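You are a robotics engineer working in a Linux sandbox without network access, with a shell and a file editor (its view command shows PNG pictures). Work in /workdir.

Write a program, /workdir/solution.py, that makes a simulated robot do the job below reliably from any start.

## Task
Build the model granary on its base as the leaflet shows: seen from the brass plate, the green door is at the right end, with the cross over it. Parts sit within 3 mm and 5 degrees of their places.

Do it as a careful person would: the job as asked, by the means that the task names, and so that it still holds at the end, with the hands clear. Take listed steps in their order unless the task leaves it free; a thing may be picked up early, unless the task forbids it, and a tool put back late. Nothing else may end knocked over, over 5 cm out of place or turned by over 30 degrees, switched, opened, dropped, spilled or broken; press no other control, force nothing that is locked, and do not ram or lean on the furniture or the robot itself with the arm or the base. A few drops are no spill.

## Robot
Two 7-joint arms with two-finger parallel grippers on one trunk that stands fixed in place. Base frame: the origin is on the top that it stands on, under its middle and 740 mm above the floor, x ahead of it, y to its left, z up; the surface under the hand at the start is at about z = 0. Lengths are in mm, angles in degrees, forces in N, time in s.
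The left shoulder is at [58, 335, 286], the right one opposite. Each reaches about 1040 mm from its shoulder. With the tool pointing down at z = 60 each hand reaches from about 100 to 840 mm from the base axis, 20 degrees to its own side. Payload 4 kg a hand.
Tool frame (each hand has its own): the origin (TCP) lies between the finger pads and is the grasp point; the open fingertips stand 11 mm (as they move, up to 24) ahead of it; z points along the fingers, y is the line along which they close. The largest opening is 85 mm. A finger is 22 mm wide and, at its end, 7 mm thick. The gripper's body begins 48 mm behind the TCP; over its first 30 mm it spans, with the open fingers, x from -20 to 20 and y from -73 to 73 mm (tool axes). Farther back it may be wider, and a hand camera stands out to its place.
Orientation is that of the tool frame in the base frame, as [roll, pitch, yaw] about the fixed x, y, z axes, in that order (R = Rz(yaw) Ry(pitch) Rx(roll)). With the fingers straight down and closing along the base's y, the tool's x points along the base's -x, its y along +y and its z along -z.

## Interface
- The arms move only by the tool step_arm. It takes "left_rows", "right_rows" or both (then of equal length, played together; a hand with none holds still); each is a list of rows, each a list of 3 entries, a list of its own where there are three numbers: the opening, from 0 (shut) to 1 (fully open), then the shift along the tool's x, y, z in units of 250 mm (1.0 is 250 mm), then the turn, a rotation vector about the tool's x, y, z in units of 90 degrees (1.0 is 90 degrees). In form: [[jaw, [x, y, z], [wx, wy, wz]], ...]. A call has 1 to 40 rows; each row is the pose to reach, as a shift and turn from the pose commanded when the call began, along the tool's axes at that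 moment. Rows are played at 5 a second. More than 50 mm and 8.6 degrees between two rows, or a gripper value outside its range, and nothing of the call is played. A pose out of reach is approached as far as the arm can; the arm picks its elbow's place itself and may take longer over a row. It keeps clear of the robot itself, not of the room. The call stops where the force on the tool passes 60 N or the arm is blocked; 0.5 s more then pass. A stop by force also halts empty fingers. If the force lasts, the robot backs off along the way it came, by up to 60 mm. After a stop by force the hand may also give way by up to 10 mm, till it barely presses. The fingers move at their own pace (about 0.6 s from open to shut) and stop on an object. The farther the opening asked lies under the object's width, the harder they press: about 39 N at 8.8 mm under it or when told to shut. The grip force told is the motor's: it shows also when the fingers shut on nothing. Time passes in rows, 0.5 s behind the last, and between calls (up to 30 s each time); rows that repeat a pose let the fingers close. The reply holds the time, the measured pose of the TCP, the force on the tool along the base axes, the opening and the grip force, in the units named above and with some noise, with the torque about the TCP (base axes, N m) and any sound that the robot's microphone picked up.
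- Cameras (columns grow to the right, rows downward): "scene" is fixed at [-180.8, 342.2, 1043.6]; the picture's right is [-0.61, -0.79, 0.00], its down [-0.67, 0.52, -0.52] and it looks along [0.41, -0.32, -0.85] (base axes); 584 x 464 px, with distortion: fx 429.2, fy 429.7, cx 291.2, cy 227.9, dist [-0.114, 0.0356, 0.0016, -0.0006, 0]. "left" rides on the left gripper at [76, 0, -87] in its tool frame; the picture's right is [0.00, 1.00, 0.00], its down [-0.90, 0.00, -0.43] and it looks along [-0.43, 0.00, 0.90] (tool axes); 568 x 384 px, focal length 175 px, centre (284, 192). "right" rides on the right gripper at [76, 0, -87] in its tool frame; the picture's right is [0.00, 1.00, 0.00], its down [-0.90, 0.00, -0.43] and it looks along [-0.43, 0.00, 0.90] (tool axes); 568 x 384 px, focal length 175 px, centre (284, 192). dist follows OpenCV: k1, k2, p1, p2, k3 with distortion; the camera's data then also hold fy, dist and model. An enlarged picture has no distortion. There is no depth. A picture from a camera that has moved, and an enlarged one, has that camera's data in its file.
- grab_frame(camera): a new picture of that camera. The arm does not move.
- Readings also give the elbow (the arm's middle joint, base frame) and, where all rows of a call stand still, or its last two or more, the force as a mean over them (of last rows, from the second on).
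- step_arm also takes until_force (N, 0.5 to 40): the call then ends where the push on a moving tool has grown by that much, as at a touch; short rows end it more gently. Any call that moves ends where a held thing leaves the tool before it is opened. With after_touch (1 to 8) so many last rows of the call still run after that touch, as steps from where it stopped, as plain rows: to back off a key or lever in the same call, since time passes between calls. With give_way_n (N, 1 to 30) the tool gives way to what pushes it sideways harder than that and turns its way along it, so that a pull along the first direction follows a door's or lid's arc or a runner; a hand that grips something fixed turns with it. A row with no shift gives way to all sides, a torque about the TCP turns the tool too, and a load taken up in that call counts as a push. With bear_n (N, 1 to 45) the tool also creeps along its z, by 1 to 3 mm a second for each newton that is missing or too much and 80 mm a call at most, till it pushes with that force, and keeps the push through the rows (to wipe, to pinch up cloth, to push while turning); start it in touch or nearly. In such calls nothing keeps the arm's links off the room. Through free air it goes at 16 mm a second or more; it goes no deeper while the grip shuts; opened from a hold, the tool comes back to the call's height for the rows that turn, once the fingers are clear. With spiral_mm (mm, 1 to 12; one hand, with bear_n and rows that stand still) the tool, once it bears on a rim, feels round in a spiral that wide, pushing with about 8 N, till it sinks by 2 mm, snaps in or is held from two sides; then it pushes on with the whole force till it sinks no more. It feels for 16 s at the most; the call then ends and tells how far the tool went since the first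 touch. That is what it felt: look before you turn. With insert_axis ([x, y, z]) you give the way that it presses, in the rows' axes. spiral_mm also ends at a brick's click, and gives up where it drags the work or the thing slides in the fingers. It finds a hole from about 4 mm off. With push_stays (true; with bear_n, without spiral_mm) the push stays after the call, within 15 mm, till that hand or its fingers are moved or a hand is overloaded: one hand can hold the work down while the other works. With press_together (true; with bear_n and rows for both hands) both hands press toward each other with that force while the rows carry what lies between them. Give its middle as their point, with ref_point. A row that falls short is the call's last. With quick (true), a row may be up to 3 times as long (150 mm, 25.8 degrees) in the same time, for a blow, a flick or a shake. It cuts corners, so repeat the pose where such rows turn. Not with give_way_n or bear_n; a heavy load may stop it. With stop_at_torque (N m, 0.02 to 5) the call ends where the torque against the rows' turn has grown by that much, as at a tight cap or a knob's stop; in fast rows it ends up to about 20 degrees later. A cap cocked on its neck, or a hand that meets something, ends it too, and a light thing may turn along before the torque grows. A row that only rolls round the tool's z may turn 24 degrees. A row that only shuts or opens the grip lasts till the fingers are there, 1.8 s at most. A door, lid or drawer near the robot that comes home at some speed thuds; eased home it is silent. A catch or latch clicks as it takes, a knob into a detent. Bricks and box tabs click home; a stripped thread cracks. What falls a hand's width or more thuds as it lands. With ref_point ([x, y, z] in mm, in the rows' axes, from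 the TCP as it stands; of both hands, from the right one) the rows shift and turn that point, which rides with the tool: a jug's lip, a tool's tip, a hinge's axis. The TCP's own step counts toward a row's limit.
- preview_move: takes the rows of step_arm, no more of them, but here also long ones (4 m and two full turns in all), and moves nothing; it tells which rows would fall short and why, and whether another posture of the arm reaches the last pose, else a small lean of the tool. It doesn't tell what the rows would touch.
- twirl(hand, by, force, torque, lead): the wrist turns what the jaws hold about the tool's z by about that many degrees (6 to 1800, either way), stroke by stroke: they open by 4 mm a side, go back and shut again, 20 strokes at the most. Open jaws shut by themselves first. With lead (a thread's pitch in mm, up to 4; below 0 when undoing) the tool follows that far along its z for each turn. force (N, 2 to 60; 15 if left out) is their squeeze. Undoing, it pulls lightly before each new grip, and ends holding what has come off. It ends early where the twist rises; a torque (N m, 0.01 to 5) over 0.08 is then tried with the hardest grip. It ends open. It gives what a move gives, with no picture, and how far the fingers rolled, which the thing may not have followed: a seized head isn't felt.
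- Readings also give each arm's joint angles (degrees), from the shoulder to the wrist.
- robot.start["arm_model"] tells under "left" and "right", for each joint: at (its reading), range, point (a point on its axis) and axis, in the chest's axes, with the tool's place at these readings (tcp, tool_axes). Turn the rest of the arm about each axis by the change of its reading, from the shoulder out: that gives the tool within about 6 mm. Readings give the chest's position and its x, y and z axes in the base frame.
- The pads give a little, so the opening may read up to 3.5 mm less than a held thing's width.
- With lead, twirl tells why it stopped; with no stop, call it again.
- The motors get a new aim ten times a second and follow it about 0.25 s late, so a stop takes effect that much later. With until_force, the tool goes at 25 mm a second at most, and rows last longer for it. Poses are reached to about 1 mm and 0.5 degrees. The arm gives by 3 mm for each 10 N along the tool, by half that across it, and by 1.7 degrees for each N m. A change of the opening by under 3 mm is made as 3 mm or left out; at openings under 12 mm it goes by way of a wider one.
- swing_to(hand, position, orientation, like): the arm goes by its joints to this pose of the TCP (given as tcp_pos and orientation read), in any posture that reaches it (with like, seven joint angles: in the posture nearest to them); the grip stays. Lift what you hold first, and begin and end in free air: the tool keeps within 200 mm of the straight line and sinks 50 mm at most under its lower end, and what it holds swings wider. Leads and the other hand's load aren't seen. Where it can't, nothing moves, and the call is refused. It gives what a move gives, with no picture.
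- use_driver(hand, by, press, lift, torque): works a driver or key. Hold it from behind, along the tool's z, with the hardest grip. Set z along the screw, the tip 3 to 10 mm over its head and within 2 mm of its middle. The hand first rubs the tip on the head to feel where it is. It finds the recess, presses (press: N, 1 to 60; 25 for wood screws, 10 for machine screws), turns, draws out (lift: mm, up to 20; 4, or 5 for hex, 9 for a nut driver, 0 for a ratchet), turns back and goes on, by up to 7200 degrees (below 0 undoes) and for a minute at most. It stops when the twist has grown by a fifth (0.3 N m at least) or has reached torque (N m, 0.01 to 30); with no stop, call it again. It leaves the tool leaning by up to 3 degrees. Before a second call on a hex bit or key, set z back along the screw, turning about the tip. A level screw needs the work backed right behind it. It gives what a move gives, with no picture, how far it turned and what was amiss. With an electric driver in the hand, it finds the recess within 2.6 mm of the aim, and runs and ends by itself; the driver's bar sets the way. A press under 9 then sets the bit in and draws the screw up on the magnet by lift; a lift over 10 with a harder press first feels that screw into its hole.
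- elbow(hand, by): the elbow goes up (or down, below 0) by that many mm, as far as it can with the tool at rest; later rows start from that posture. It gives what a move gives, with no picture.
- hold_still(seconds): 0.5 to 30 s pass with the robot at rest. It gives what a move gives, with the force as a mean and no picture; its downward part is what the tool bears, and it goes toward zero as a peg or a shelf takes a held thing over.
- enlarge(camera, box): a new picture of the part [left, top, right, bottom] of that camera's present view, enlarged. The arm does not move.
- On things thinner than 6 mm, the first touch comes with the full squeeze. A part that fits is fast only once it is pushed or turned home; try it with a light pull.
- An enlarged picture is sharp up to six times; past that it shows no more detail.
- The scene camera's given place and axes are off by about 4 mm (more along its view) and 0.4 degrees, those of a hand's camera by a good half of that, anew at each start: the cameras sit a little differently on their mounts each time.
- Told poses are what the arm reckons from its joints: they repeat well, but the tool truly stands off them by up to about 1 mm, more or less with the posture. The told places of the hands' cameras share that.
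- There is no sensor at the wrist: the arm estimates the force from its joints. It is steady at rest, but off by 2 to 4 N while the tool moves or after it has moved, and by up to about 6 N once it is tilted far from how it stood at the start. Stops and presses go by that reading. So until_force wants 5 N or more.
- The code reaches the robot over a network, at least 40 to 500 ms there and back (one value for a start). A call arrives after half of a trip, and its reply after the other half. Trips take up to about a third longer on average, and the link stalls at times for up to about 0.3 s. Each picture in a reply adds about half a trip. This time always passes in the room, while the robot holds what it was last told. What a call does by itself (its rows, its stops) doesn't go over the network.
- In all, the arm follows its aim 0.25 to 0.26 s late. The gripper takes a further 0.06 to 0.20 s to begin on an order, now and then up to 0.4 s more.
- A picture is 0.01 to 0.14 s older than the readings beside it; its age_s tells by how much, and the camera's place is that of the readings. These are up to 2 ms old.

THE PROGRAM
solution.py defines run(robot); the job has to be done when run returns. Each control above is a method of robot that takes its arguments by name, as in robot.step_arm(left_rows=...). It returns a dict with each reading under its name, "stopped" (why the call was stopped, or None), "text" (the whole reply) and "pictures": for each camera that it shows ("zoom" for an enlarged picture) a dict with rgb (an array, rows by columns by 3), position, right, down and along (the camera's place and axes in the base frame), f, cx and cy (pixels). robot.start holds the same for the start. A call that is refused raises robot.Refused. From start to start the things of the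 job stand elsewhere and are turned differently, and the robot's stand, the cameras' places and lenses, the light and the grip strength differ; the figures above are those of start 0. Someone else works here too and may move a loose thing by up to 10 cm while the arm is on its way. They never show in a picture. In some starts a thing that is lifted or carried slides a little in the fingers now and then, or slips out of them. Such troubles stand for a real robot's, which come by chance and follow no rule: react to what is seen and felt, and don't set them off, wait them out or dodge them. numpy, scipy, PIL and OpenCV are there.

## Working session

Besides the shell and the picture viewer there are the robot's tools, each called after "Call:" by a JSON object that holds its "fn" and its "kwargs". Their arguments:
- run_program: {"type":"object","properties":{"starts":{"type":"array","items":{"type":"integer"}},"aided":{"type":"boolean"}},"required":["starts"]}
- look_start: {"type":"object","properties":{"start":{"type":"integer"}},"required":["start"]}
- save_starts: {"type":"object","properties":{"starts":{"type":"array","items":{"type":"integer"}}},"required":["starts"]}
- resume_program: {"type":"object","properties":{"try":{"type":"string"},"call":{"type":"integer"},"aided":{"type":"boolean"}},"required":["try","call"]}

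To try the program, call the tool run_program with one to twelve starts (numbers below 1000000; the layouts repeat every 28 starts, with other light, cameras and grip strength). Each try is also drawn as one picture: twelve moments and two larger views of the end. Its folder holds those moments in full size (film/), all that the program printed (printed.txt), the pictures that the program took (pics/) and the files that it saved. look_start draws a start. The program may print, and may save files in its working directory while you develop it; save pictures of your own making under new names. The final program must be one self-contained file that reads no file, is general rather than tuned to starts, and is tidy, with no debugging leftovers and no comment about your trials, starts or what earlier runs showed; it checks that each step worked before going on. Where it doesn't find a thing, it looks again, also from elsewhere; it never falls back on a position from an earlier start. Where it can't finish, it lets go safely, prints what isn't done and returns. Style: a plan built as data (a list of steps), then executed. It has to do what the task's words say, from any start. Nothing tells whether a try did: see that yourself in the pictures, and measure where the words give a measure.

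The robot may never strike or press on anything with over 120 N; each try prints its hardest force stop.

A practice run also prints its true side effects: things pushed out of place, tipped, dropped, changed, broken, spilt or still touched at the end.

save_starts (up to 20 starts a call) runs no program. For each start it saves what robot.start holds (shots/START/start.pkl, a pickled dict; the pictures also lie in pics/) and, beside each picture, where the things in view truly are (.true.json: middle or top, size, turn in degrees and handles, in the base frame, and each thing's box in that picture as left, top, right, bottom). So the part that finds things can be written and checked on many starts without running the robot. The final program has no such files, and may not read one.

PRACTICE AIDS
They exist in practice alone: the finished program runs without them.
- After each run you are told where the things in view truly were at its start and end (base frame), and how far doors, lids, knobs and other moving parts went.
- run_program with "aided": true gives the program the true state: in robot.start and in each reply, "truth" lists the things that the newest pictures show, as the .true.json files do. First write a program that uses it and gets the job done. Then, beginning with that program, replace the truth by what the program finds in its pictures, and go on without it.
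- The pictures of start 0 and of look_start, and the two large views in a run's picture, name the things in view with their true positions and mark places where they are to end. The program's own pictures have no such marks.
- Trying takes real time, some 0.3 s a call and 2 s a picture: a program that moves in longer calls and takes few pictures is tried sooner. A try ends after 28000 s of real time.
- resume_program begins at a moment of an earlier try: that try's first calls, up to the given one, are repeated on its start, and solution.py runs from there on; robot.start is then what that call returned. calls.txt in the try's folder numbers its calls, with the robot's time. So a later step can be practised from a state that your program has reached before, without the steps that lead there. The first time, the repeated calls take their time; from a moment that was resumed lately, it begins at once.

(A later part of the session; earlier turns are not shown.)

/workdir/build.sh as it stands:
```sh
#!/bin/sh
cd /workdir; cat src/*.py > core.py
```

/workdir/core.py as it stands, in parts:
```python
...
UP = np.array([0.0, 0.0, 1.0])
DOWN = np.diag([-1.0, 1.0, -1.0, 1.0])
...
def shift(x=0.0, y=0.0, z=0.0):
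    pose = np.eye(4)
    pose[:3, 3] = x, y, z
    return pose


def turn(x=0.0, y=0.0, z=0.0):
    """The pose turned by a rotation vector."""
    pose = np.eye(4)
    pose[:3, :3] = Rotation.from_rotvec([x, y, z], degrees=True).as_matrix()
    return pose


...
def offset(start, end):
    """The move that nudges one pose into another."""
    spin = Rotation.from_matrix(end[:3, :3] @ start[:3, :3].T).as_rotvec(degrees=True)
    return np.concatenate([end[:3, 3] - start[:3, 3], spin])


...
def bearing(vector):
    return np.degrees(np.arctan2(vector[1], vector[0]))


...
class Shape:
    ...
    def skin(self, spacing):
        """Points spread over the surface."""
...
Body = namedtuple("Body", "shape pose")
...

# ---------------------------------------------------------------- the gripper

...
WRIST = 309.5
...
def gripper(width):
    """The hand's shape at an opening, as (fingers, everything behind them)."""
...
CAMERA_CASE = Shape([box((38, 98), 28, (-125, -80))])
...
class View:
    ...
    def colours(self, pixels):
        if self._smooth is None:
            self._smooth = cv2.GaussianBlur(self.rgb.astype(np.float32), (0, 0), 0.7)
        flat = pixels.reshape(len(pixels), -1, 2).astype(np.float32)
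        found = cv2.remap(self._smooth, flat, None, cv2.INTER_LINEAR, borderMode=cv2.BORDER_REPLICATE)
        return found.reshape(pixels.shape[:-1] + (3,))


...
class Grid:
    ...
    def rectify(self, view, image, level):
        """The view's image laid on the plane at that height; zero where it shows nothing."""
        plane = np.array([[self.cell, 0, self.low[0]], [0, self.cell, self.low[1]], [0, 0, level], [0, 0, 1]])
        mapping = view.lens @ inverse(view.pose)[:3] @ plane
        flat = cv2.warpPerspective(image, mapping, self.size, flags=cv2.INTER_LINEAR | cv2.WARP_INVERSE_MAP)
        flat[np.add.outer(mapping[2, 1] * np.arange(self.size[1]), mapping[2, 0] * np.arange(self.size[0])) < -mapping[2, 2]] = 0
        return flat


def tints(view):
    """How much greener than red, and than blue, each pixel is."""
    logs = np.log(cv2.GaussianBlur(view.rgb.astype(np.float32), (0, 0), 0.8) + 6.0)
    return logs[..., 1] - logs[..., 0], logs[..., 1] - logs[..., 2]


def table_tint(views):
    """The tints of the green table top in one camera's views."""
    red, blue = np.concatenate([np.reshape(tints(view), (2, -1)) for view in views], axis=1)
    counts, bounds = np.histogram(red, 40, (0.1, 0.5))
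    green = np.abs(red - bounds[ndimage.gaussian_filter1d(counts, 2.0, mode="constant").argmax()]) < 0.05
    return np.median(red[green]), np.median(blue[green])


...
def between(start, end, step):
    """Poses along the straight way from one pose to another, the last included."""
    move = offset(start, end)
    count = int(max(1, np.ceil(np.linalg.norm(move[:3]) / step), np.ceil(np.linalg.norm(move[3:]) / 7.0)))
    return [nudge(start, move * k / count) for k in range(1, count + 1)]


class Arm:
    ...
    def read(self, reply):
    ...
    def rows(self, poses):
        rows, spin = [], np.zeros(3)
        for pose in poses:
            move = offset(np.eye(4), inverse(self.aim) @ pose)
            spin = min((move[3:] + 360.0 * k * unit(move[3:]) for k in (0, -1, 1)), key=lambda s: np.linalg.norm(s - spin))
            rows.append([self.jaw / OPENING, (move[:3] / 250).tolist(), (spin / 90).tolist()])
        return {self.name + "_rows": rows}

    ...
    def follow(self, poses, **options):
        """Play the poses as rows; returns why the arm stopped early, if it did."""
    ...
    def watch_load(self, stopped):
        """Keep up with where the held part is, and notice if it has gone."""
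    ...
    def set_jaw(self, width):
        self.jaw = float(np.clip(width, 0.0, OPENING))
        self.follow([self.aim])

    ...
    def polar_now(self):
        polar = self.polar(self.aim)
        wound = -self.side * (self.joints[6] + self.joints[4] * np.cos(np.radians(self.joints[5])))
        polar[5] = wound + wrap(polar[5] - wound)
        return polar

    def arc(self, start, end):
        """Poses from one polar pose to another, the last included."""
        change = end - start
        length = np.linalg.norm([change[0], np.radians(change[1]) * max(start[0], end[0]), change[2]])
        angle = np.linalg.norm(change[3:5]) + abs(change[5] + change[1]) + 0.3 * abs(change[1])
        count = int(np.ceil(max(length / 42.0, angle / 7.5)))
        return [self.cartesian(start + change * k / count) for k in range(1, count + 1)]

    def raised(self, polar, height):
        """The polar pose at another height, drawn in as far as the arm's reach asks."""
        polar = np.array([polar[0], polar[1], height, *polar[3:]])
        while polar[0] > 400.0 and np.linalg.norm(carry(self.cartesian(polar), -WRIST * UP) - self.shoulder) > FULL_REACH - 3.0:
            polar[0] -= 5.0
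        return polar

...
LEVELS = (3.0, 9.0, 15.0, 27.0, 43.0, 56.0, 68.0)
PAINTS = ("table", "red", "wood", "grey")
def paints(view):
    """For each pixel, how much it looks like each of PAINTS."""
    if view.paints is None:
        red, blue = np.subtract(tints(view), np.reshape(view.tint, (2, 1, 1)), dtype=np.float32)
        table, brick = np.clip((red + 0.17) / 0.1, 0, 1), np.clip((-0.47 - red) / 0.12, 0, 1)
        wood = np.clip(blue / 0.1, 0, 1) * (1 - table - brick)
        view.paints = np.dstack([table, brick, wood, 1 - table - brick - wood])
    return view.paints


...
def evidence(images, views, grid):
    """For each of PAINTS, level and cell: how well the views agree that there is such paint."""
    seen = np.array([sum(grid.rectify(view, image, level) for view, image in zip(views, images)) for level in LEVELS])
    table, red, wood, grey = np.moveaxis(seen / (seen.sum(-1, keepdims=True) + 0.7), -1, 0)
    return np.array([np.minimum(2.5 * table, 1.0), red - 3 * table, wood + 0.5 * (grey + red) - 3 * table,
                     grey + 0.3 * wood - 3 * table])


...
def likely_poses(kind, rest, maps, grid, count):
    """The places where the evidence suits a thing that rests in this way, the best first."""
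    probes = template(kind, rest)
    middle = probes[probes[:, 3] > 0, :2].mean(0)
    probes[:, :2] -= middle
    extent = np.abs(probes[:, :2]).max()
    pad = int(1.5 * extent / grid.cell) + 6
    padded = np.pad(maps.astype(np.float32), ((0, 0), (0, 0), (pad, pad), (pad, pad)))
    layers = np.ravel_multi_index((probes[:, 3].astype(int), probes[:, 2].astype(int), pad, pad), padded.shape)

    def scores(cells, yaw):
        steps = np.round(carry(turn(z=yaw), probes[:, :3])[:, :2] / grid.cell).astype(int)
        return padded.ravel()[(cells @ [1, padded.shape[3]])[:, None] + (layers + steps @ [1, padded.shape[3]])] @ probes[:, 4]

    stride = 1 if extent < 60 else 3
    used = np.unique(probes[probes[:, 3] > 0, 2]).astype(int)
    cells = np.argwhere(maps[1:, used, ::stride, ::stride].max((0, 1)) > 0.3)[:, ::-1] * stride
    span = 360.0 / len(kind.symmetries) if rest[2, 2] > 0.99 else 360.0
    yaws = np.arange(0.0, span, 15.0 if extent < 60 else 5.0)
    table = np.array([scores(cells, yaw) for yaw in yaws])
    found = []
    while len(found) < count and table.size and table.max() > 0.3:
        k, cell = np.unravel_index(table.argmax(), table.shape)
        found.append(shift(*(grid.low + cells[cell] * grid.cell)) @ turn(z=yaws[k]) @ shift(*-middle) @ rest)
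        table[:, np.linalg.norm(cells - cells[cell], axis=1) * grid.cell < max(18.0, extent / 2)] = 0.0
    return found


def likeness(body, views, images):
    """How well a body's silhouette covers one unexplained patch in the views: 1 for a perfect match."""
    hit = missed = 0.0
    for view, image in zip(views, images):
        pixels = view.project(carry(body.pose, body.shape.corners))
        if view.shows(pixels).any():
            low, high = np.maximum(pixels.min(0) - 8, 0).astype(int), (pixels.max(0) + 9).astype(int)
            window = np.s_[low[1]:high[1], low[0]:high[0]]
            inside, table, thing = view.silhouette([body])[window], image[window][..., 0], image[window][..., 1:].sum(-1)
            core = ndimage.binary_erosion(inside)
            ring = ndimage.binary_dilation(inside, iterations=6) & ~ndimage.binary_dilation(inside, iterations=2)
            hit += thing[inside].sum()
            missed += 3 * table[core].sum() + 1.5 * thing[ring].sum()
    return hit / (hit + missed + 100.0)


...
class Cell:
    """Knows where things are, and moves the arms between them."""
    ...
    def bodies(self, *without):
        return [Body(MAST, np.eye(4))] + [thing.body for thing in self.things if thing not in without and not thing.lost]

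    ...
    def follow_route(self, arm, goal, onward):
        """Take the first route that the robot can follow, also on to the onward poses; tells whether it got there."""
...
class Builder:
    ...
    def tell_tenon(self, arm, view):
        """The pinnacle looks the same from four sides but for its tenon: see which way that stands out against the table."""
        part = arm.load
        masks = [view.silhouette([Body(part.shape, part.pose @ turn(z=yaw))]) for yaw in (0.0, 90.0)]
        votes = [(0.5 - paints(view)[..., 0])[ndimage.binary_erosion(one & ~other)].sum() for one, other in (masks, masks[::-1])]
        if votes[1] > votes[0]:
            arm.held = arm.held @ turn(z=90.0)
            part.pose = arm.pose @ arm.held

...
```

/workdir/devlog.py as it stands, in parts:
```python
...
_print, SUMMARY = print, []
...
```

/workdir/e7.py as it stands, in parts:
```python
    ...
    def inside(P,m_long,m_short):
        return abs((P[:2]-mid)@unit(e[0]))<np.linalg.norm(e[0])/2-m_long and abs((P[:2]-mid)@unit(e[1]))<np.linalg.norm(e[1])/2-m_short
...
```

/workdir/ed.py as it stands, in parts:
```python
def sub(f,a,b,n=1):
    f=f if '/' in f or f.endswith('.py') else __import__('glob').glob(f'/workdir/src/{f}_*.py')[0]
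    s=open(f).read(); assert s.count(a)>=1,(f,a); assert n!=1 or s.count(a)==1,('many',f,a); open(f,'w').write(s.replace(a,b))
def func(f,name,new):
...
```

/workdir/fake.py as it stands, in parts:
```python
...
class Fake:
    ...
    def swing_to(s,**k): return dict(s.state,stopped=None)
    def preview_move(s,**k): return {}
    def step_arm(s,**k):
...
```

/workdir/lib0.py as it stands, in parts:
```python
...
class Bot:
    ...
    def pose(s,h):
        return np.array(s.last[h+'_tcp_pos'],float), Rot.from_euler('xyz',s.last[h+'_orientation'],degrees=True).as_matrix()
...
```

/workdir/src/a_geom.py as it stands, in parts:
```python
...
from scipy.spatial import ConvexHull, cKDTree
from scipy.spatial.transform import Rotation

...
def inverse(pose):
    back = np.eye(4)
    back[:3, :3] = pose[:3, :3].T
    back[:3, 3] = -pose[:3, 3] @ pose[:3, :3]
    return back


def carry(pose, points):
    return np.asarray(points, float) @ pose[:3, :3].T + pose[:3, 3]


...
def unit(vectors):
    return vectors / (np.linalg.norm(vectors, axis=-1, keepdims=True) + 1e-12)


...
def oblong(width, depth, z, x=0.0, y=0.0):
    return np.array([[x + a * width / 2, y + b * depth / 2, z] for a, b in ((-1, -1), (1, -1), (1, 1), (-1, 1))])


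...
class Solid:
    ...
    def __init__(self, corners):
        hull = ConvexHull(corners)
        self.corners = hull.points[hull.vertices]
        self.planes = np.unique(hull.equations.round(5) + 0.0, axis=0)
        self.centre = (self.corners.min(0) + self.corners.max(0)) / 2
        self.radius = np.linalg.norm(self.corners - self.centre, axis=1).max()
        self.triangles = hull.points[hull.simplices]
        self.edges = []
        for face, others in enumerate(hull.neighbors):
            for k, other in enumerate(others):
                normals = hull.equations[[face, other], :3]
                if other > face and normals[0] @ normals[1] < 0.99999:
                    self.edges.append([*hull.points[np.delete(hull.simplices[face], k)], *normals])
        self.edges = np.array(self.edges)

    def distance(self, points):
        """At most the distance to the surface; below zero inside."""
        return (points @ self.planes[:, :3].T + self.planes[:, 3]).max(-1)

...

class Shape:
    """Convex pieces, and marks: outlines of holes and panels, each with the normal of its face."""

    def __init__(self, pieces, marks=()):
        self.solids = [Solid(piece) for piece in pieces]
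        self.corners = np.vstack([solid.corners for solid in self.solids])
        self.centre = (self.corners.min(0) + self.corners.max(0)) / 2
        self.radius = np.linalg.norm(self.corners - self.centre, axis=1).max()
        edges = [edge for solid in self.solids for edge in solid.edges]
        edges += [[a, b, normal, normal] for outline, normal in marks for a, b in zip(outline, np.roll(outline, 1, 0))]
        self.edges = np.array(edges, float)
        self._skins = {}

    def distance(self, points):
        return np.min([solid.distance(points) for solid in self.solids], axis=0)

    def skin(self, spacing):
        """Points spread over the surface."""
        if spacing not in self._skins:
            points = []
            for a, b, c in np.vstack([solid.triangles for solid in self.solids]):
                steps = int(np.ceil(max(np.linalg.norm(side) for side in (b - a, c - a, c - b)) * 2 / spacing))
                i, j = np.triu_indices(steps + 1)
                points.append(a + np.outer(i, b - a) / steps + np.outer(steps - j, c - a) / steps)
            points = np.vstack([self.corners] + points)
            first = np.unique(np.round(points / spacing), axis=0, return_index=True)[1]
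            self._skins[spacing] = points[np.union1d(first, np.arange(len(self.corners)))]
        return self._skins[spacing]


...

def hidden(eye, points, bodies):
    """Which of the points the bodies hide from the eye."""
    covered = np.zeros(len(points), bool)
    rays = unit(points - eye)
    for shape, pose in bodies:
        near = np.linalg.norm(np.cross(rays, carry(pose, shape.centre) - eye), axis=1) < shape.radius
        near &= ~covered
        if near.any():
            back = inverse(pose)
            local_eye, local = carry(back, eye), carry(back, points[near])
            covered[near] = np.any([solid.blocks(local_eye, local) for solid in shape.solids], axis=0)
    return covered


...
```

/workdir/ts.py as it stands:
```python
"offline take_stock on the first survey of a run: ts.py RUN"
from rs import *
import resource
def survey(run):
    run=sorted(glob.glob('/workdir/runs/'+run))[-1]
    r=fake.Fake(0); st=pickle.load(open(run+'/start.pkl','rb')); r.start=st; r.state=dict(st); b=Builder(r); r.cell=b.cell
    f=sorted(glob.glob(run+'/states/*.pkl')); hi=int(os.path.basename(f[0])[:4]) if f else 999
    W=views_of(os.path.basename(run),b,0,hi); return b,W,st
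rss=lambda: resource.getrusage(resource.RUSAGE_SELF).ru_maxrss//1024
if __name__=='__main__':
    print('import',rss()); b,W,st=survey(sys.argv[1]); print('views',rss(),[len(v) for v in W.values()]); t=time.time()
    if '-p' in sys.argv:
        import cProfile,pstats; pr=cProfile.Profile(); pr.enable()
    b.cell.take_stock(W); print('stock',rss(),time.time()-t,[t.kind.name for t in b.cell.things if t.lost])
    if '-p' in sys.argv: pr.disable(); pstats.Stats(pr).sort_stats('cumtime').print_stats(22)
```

View /workdir/v/a.png

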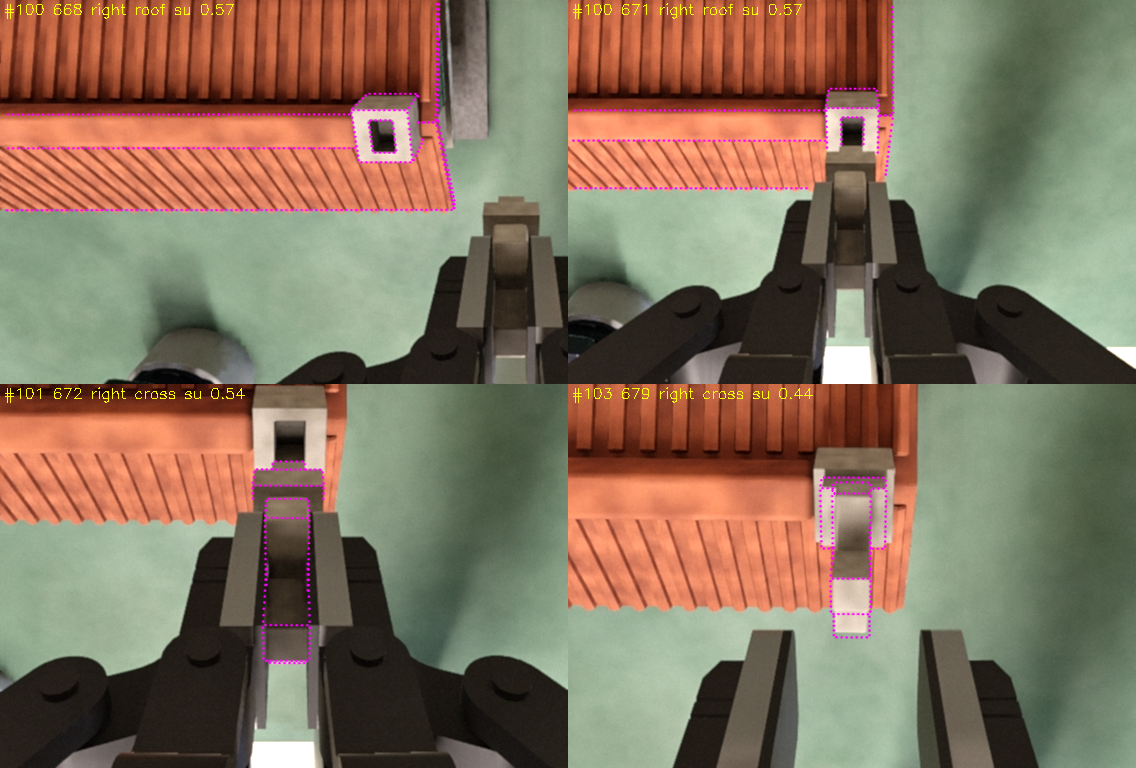

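```bash
cd /workdir; export OMP_NUM_THREADS=1; mkdir -p bak; tar czf bak/017.tgz src *.py; cat ed.py; python3 - <<'E'
from ed import *
sub('a','''        self.triangles = hull.points[hull.simplices]
''','''        self.triangles = hull.points[hull.simplices]
''')
s=open('src/a_geom.py').read()
i=s.index('    def distance(self, points):\n        """At most'); j=s.index('class Shape:')
s=s[:i].rstrip()+'\n\n\n'+s[j:]
s=s.replace('''        self.centre = (self.corners.min(0) + self.corners.max(0)) / 2
        self.radius = np.linalg.norm(self.corners - self.centre, axis=1).max()
        self.triangles''','''        self.triangles''')
s=s.replace('''        self.edges = np.array(edges, float)
        self._skins = {}

    def distance(self, points):
        return np.min([solid.distance(points) for solid in self.solids], axis=0)
''','''        self.edges = np.array(edges, float)
        planes = np.vstack([solid.planes for solid in self.solids])
        self.normals, self.levels = planes[:, :3], planes[:, 3:]
        self.runs = [slice(*run) for run in itertools.pairwise(np.cumsum([0] + [len(solid.planes) for solid in self.solids]))]
        self._skins = {}

    def distance(self, points):
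        """At most the distance to the surface; below zero inside."""
        heights = self.normals @ points.T + self.levels
        return np.min([heights[run].max(0) for run in self.runs], axis=0)

    def blocks(self, eye, points):
        """Which of the points this shape hides from the eye."""
        slope = self.normals @ (points - eye).T
        reach = -(self.normals @ eye[:, None] + self.levels + 0.15) / np.where(np.abs(slope) < 1e-9, 1e-9, slope)
        enter, leave = np.where(slope <= -1e-9, np.maximum(reach, 0.0), 0.0), np.where(slope > -1e-9, np.minimum(reach, 1.0), 1.0)
        return np.any([enter[run].max(0) < leave[run].min(0) for run in self.runs], axis=0)
''')
i=s.index('def hidden('); j=s.index('# ---------------------------------------------------------------- the gripper') if '- the gripper' in s else len(s)
s=s[:i]+'''def spheres(bodies):
    """The middles and radii of spheres round the bodies."""
    middles = [pose[:3, :3] @ shape.centre + pose[:3, 3] for shape, pose in bodies]
    return np.reshape(middles, (-1, 3)), np.array([shape.radius for shape, _ in bodies])


def hidden(eye, points, bodies):
    """Which of the points the bodies hide from the eye."""
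    covered = np.zeros(len(points), bool)
    middles, radii = spheres(bodies)
    along = (middles - eye) @ unit(points - eye).T
    nearest = np.clip(along, 0.0, np.linalg.norm(points - eye, axis=1))
    near = nearest * (2 * along - nearest) > (((middles - eye) ** 2).sum(1) - radii ** 2)[:, None]
    for k in np.flatnonzero(near.any(1)):
        doubtful, back = near[k] & ~covered, inverse(bodies[k].pose)
        covered[doubtful] = bodies[k].shape.blocks(carry(back, eye), carry(back, points[doubtful]))
    return covered


def clearance(points, bodies, enough):
    """How near the points come to the bodies, if that is less than enough."""
    middles, radii = spheres(bodies)
    near = cdist(middles, points) < radii[:, None] + max(enough, 0.0)
    gaps = [bodies[k].shape.distance(carry(inverse(bodies[k].pose), points[near[k]])).min() for k in np.flatnonzero(near.any(1))]
    return min([enough] + gaps)


'''+s[j:]
s=s.replace("from scipy.spatial.transform","from scipy.spatial.distance import cdist\nfrom scipy.spatial.transform")
open('src/a_geom.py','w').write(s)
sub('d','''            self._smooth = cv2.GaussianBlur(self.rgb.astype(np.float32), (0, 0), 0.7)''','''            self._smooth = cv2.GaussianBlur(self.rgb.astype(np.uint16) * 256, (0, 0), 0.7)''')
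sub('d',"return found.reshape(pixels.shape[:-1] + (3,))","return found.reshape(pixels.shape[:-1] + (3,)) / np.float32(256.0)")
sub('g',"how much it looks like each of PAINTS.","how much it looks like each of PAINTS, from 0 to 100.")
sub('g',"view.paints = np.dstack([table, brick, wood, 1 - table - brick - wood])","view.paints = np.round(100 * np.dstack([table, brick, wood, 1 - table - brick - wood])).astype(np.uint8)")
sub('g','''    seen = np.array([sum(grid.rectify(view, image, level) for view, image in zip(views, images)) for level in LEVELS])
    table, red, wood, grey = np.moveaxis(seen / (seen.sum(-1, keepdims=True) + 0.7), -1, 0)
    return np.array([np.minimum(2.5 * table, 1.0), red - 3 * table, wood + 0.5 * (grey + red) - 3 * table,
                     grey + 0.3 * wood - 3 * table])
''','''    maps = np.empty((len(PAINTS), len(LEVELS), *grid.size[::-1]), np.float32)
    for k, level in enumerate(LEVELS):
        seen = np.zeros((*grid.size[::-1], len(PAINTS)), np.uint16)
        for view, image in zip(views, images):
            seen += grid.rectify(view, image, level)
        table, red, wood, grey = np.moveaxis(seen, -1, 0) / (seen.sum(-1, dtype=np.float32) + 70.0)
        maps[:, k] = np.minimum(2.5 * table, 1.0), red - 3 * table, wood + 0.5 * (grey + red) - 3 * table, grey + 0.3 * wood - 3 * table
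    return maps
''')
sub('g',"padded = np.pad(maps.astype(np.float32), ","padded = np.pad(maps, ")
sub('g',"image[window][..., 0], image[window][..., 1:].sum(-1)","image[window][..., 0] / 100, image[window][..., 1:].sum(-1) / 100")
sub('k',"(0.5 - paints(view)[..., 0])","(50.0 - paints(view)[..., 0])")
sub('e','''        flat[np.add.outer(mapping[2, 1] * np.arange(self.size[1]), mapping[2, 0] * np.arange(self.size[0])) < -mapping[2, 2]] = 0
''','''        if (oblong(*self.size, 1.0, *np.divide(self.size, 2)) @ mapping[2]).min() < 0.0:
            flat[np.less.outer(mapping[2, 1] * np.arange(self.size[1]), -mapping[2, 0] * np.arange(self.size[0]) - mapping[2, 2])] = 0
''')
sub('e',"red, blue = np.concatenate([np.reshape(tints(view), (2, -1)) for view in views], axis=1)","red, blue = np.concatenate([np.reshape(tints(view), (2, -1))[:, ::7].copy() for view in views], axis=1)")
E
sh build.sh; python3 ts.py 017_start6 -p 2>&1 | cut -c1-130 | grep -v '^$' | head -22
```

```text
def sub(f,a,b,n=1):
    f=f if '/' in f or f.endswith('.py') else __import__('glob').glob(f'/workdir/src/{f}_*.py')[0]
    s=open(f).read(); assert s.count(a)>=1,(f,a); assert n!=1 or s.count(a)==1,('many',f,a); open(f,'w').write(s.replace(a,b))
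def func(f,name,new):
    "replace a def (method or function) by name"
    import re
    f=__import__('glob').glob(f'/workdir/src/{f}_*.py')[0]; L=open(f).read().split('\n')
    i=[k for k,l in enumerate(L) if re.match(r'\s*(def|class) %s[(:]'%name,l)]; assert len(i)==1,(name,i); i=i[0]
    ind=len(L[i])-len(L[i].lstrip()); j=i+1
    while j<len(L) and (not L[j].strip() or len(L[j])-len(L[j].lstrip())>ind): j+=1
    while not L[j-1].strip(): j-=1
    if new is None:
        while j<len(L) and not L[j].strip(): j+=1
    open(f,'w').write('\n'.join(L[:i]+([] if new is None else new.strip('\n').split('\n'))+L[j:]))
import 96
views 132 [18, 12]
stock 366 32.251734495162964 []
         6632667 function calls (6632161 primitive calls) in 32.239 seconds
   Ordered by: cumulative time
   List reduced from 379 to 22 due to restriction <22>
   ncalls  tottime  percall  cumtime  percall filename:lineno(function)
        1    0.001    0.001   32.246   32.246 core+devlog:1209(take_stock)
        2    0.000    0.000   25.141   12.570 core+devlog:1203(identify_all)
       19    0.003    0.000   25.141    1.323 core+devlog:1190(identify)
       16    0.018    0.001   25.128    1.570 core+devlog:930(recognise)
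    14673    0.938    0.000   11.948    0.001 core+devlog:445(trace)
    14673    1.239    0.000    7.981    0.001 core+devlog:426(edge_points)
       84    0.000    0.000    7.404    0.088 core+devlog:1765(fit)
       84    0.003    0.000    7.403    0.088 core+devlog:542(fit)
        4    0.096    0.024    7.033    1.758 core+devlog:548(calibrate)
       32    0.054    0.002    6.918    0.216 core+devlog:879(likely_poses)
      931    6.087    0.007    6.219    0.007 core+devlog:889(scores)
       16    0.768    0.048    6.183    0.386 core+devlog:851(evidence)
      588    0.023    0.000    5.822    0.010 core+devlog:462(traces)
     5061    0.008    0.000    5.798    0.001 core+devlog:463(<genexpr>)
     3360    0.578    0.000    4.905    0.001 core+devlog:583(rectify)
```

```bash
cd /workdir; export OMP_NUM_THREADS=1; python3 - <<'E'
from ed import *
sub('g','how well the views agree that there is such paint.','how well the views agree that there is such paint, up to 40.')
sub('g',"*grid.size[::-1]), np.float32)","*grid.size[::-1]), np.int8)")
sub('g',"        maps[:, k] = np.minimum(2.5 * table, 1.0), red - 3 * table, wood + 0.5 * (grey + red) - 3 * table, grey + 0.3 * wood - 3 * table\n",
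"        maps[:, k] = 40 * np.array([np.minimum(2.5 * table, 1.0), red - 3 * table, wood + 0.5 * (grey + red) - 3 * table, grey + 0.3 * wood - 3 * table])\n")
sub('g',"        return padded.ravel()[(cells @ [1, padded.shape[3]])[:, None] + (layers + steps @ [1, padded.shape[3]])] @ probes[:, 4]",
"        starts = cells @ [1, padded.shape[3]]\n        return sum(padded.ravel()[starts + step] * weight for step, weight in zip(layers + steps @ [1, padded.shape[3]], probes[:, 4] / 40))")
sub('g',".max((0, 1)) > 0.3)",".max((0, 1)) > 12)")
E
sh build.sh; python3 ts.py 017_start6 ; python3 ts.py 017_start12
```

```text
import 97
views 132 [18, 12]
stock 297 27.506996393203735 []
import 97
views 130 [18, 12]
stock 277 25.756212949752808 []
```

```bash
cd /workdir; export OMP_NUM_THREADS=1; python3 - <<'E'
from ed import *
func('f','unwind','''
    def untwist(self):
        """Bring the elbow back over the line from shoulder to wrist; the tool ends where it began."""
        like = self.joints.copy()
        like[0], like[2] = -self.side * bearing(carry(self.aim, -WRIST * UP) - self.shoulder), 0.0
        angles = Rotation.from_matrix(self.aim[:3, :3]).as_euler("xyz", degrees=True)
        try:
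            reply = self.robot.swing_to(hand=self.name, position=self.aim[:3, 3].tolist(), orientation=angles.tolist(), like=like.tolist())
        except self.robot.Refused:
            return
        self.read(reply)
        self.aim = self.pose if reply["stopped"] else self.aim
        self.watch_load(reply["stopped"])
''')
E
cat > e11.py <<'E'
def both(robot,cell,goals,preview=False):
    L=[between(a.aim,g,40.0) for a,g in zip(cell.arms,goals)]; n=max(map(len,L)); rows={}
    for a,l in zip(cell.arms,L): rows.update(a.rows(l+l[-1:]*(n-len(l))))
    if preview: return robot.preview_move(**rows)['text'][:200]
    r=robot.step_arm(**rows)
    for a in cell.arms: a.read(r); a.aim=a.pose
    return r['stopped'],[l[:200] for l in r['text'].split('\n') if not l.startswith(('left_','right_','chest','time'))]
def run(robot):
    c=Cell(robot); L,R=c.arms
    for a in c.arms:
        s=a.polar_now(); h=a.raised(s,335.); a.follow(a.arc(s,h)+a.arc(h,h*[1,1,1,0,0,0])); j=a.joints; a.untwist(); _print('untwist',j,a.joints,offset(a.aim,a.pose))
    for a in c.arms: c.follow_route(a,c.rests[a],[]); a.untwist()
    P=shift(430,0,330)
    for name,tl,tr,wl,wr in (('facing',turn(x=-90)@DOWN@turn(z=180),turn(x=90)@DOWN@turn(z=90),42,55),('perp',DOWN@turn(z=180),turn(x=90)@DOWN@turn(z=180),16,40),('vee',turn(x=-35)@DOWN@turn(z=90),turn(x=35)@DOWN@turn(z=-90),16,30)):
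        L.set_jaw(wl); R.set_jaw(wr)
        for a,t in ((L,tl),(R,tr)):
            ok=c.follow_route(a,P@t@shift(z=-110),[]); _print(name,a.name,ok,a.joints)
        for d in (80,60,45,35,28,22,16):
            G=[P@tl@shift(z=-d),P@tr@shift(z=-d)]
            B=[[Body(s,g) for s in (*gripper(w),CAMERA_CASE)] for g,w in zip(G,(wl,wr))]
            gap=clearance(np.vstack([carry(b.pose,b.shape.skin(3.0)) for b in B[0]]),B[1],200)
            if gap<5: break
            _print(' ',d,'gap %.0f'%gap,both(robot,c,G,True)); _print('    ',both(robot,c,G),[offset(g,a.pose)[:3] for g,a in zip(G,c.arms)],L.force)
        robot.grab_frame(camera='scene')
        both(robot,c,[P@tl@shift(z=-130),P@tr@shift(z=-130)])
        for a in c.arms: c.follow_route(a,c.rests[a],[]); a.untwist()
E
sh build.sh; cat core.py devlog.py e11.py > solution.py
```

```text
(no output)
```

Call:
{"fn": "run_program", "kwargs": {"starts": [0], "aided": true}}

```text
start 0: the program ran to its end; ended at 134 s after 79 calls; force stops 0; side effects: none; picture: runs/018_start0/film.png
truly, at the start (base frame, mm): granary base middle [363.0, -229.0, 11.0], turned -79.0 degrees; granary pillar middle [488.0, 283.0, 39.0], turned 127.0 degrees; pillar capstone middle [379.0, -24.0, 6.0], turned -75.0 degrees; granary pillar middle [445.0, 216.0, 39.0], turned 11.0 degrees; pillar capstone middle [106.0, 88.0, 6.0], turned -123.0 degrees; granary pillar middle [159.0, -126.0, 39.0], turned 101.0 degrees; pillar capstone middle [261.0, 164.0, 6.0], turned -109.0 degrees; granary pillar middle [209.0, -108.0, 39.0], turned 5.0 degrees; pillar capstone middle [381.0, 266.0, 6.0], turned 114.0 degrees; granary pillar middle [370.0, 34.0, 39.0], turned 52.0 degrees; pillar capstone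 middle [346.0, 172.0, 6.0], turned 77.0 degrees; granary pillar middle [215.0, -262.0, 39.0], turned 179.0 degrees; pillar capstone middle [193.0, 309.0, 6.0], turned 24.0 degrees; granary floor middle [243.0, -530.0, 19.0], turned 25.0 degrees; door gable middle [478.0, -477.0, 59.0], turned 86.0 degrees; plain gable middle [474.0, -532.0, 59.0], turned -94.0 degrees
truly, at the end (base frame, mm): granary base middle [363.0, -229.0, 11.0], turned -79.0 degrees; granary pillar middle [488.0, 283.0, 39.0], turned 127.0 degrees; pillar capstone middle [379.0, -24.0, 6.0], turned -75.0 degrees; granary pillar middle [445.0, 216.0, 39.0], turned 11.0 degrees; pillar capstone middle [106.0, 88.0, 6.0], turned -123.0 degrees; granary pillar middle [159.0, -126.0, 39.0], turned 101.0 degrees; pillar capstone middle [261.0, 164.0, 6.0], turned -109.0 degrees; granary pillar middle [209.0, -108.0, 39.0], turned 5.0 degrees; pillar capstone middle [381.0, 266.0, 6.0], turned 114.0 degrees; granary pillar middle [370.0, 34.0, 39.0], turned 52.0 degrees; pillar capstone middle [346.0, 172.0, 6.0], turned 77.0 degrees; granary pillar middle [215.0, -262.0, 39.0], turned 179.0 degrees; pillar capstone middle [193.0, 309.0, 6.0], turned 24.0 degrees; granary floor middle [243.0, -530.0, 19.0], turned 25.0 degrees; door gable middle [478.0, -477.0, 59.0], turned 86.0 degrees; plain gable middle [474.0, -532.0, 59.0], turned -94.0 degrees
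h
     (None, ["left joints allow a turn about the tool's z of: [110.0, -240.0]", "right joints allow a turn about the tool's z of: [330.0, -20.0]"]) [array([ 0.4, -0.1,  0.4]), array([ 0.4, -0.3,  0.6])] [ 1.4  0.1 -1.9]
  35 gap 28 every row is in reach
     (None, ["left joints allow a turn about the tool's z of: [110.0, -240.0]", "right joints allow a turn about the tool's z of: [330.0, -20.0]"]) [array([ 0.6,  0.6, -0.3]), array([-0.3, -0.7, -0.2])] [ 0.4  2.  -2.6]
  28 gap 16 every row is in reach
     (None, ["left joints allow a turn about the tool's z of: [110.0, -240.0]", "right joints allow a turn about the tool's z of: [330.0, -20.0]"]) [array([-0.4, -1.1, -0.3]), array([0.2, 1.1, 0.1])] [-0.5 -0.2 -1.1]
  22 gap 16 every row is in reach
     (None, ["left joints allow a turn about the tool's z of: [110.0, -240.0]", "right joints allow a turn about the tool's z of: [330.0, -20.0]"]) [array([0.1, 0.6, 0.5]), array([-0.3, -0.3,  0. ])] [ 0.5  1.  -1.3]
  16 gap 16 every row is in reach
     (None, ["left joints allow a turn about the tool's z of: [110.0, -240.0]", "right joints allow a turn about the tool's z of: [330.0, -20.0]"]) [array([-0.6, -0.1, -0.6]), array([ 0.2, -0.3, -0.3])] [ 0.8 -0.1 -2.7]
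perp left True [ 34.3  28.3 -15.9  45.7   7.8 106.6 -46.3]
perp right True [-29.   40.3 -21.6 118.9 -73.4  82.6  64.4]
  80 gap 35 every row is in reach
     (None, ["left joints allow a turn about the tool's z of: [240.0, -140.0]", "right joints allow a turn about the tool's z of: [240.0, -110.0]"]) [array([0. , 0.2, 0.6]), array([-0.2, -0.3,  0.1])] [ 0.2 -1.  -2.9]
  60 gap 15 every row is in reach
     (None, ["left joints allow a turn about the tool's z of: [250.0, -140.0]", "right joints allow a turn about the tool's z of: [240.0, -110.0]"]) [array([ 0.5, -0.6,  0. ]), array([ 0.1,  1.3, -0.1])] [-1.8 -2.   1.2]
vee left True [  5.8   9.7  -9.3  85.4 -33.   77.4 -99.6]
vee right True [ -10.    11.1  -28.9   85.1  -28.9   75.3 -102.9]
  80 gap 38 every row is in reach
     (None, ["left joints allow a turn about the tool's z of: [360.0, -80.0]", "right joints allow a turn about the tool's z of: [70.0, -360.0]"]) [array([ 0.  ,  0.31, -0.23]), array([-0.6 , -0.11, -0.13])] [ 0.7  1.1 -1.9]
  60 gap 19 every row is in reach
     (None, ["left joints allow a turn about the tool's z of: [360.0, -80.0]", "right joints allow a turn about the tool's z of: [70.0, -360.0]"]) [array([-0.1 , -0.01,  0.45]), array([ 0.3 , -0.09, -0.65])] [ 0.3 -0.9 -2.4]
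```

```bash
cd /workdir && ls && wc -l src/*.py && cat build.sh ed.py
```

```text
bak
build.sh
core.py
dev.py
devlog.py
devtail.py
dg.py
e1.py
e10.py
e11.py
e2.py
e3.py
e4.py
e5.py
e6.py
e7.py
e8.py
e9.py
ed.py
ev.py
fake.py
geo.py
lay
lib0.py
m1.py
m2.py
m3.py
m4.py
m5.py
map.py
mk.sh
mklay.py
mont.py
mountL0.pkl
mountR0.pkl
pics
rs.py
runs
sf.py
shots
sim.py
solution.py
src
start0
t1.py
t10.py
t11.py
t12.py
t13.py
t14.py
t15.py
t16.py
t2.py
t20.py
t21.py
t3.py
t30.py
t31.py
t32.py
t4.py
t5.py
t6.py
t7.py
t8.py
t9.py
ts.py
v
  220 src/a_geom.py
   30 src/b_grip.py
  116 src/c_parts.py
  206 src/d_fit.py
   48 src/e_table.py
  208 src/f_arm.py
  144 src/g_find.py
  307 src/h_cell.py
  161 src/i_plan.py
   20 src/j_steps.py
  256 src/k_build.py
 1716 total
#!/bin/sh
cd /workdir; cat src/*.py > core.py
def sub(f,a,b,n=1):
    f=f if '/' in f or f.endswith('.py') else __import__('glob').glob(f'/workdir/src/{f}_*.py')[0]
    s=open(f).read(); assert s.count(a)>=1,(f,a); assert n!=1 or s.count(a)==1,('many',f,a); open(f,'w').write(s.replace(a,b))
def func(f,name,new):
    "replace a def (method or function) by name"
    import re
    f=__import__('glob').glob(f'/workdir/src/{f}_*.py')[0]; L=open(f).read().split('\n')
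    i=[k for k,l in enumerate(L) if re.match(r'\s*(def|class) %s[(:]'%name,l)]; assert len(i)==1,(name,i); i=i[0]
    ind=len(L[i])-len(L[i].lstrip()); j=i+1
    while j<len(L) and (not L[j].strip() or len(L[j])-len(L[j].lstrip())>ind): j+=1
    while not L[j-1].strip(): j-=1
    if new is None:
        while j<len(L) and not L[j].strip(): j+=1
    open(f,'w').write('\n'.join(L[:i]+([] if new is None else new.strip('\n').split('\n'))+L[j:]))
```

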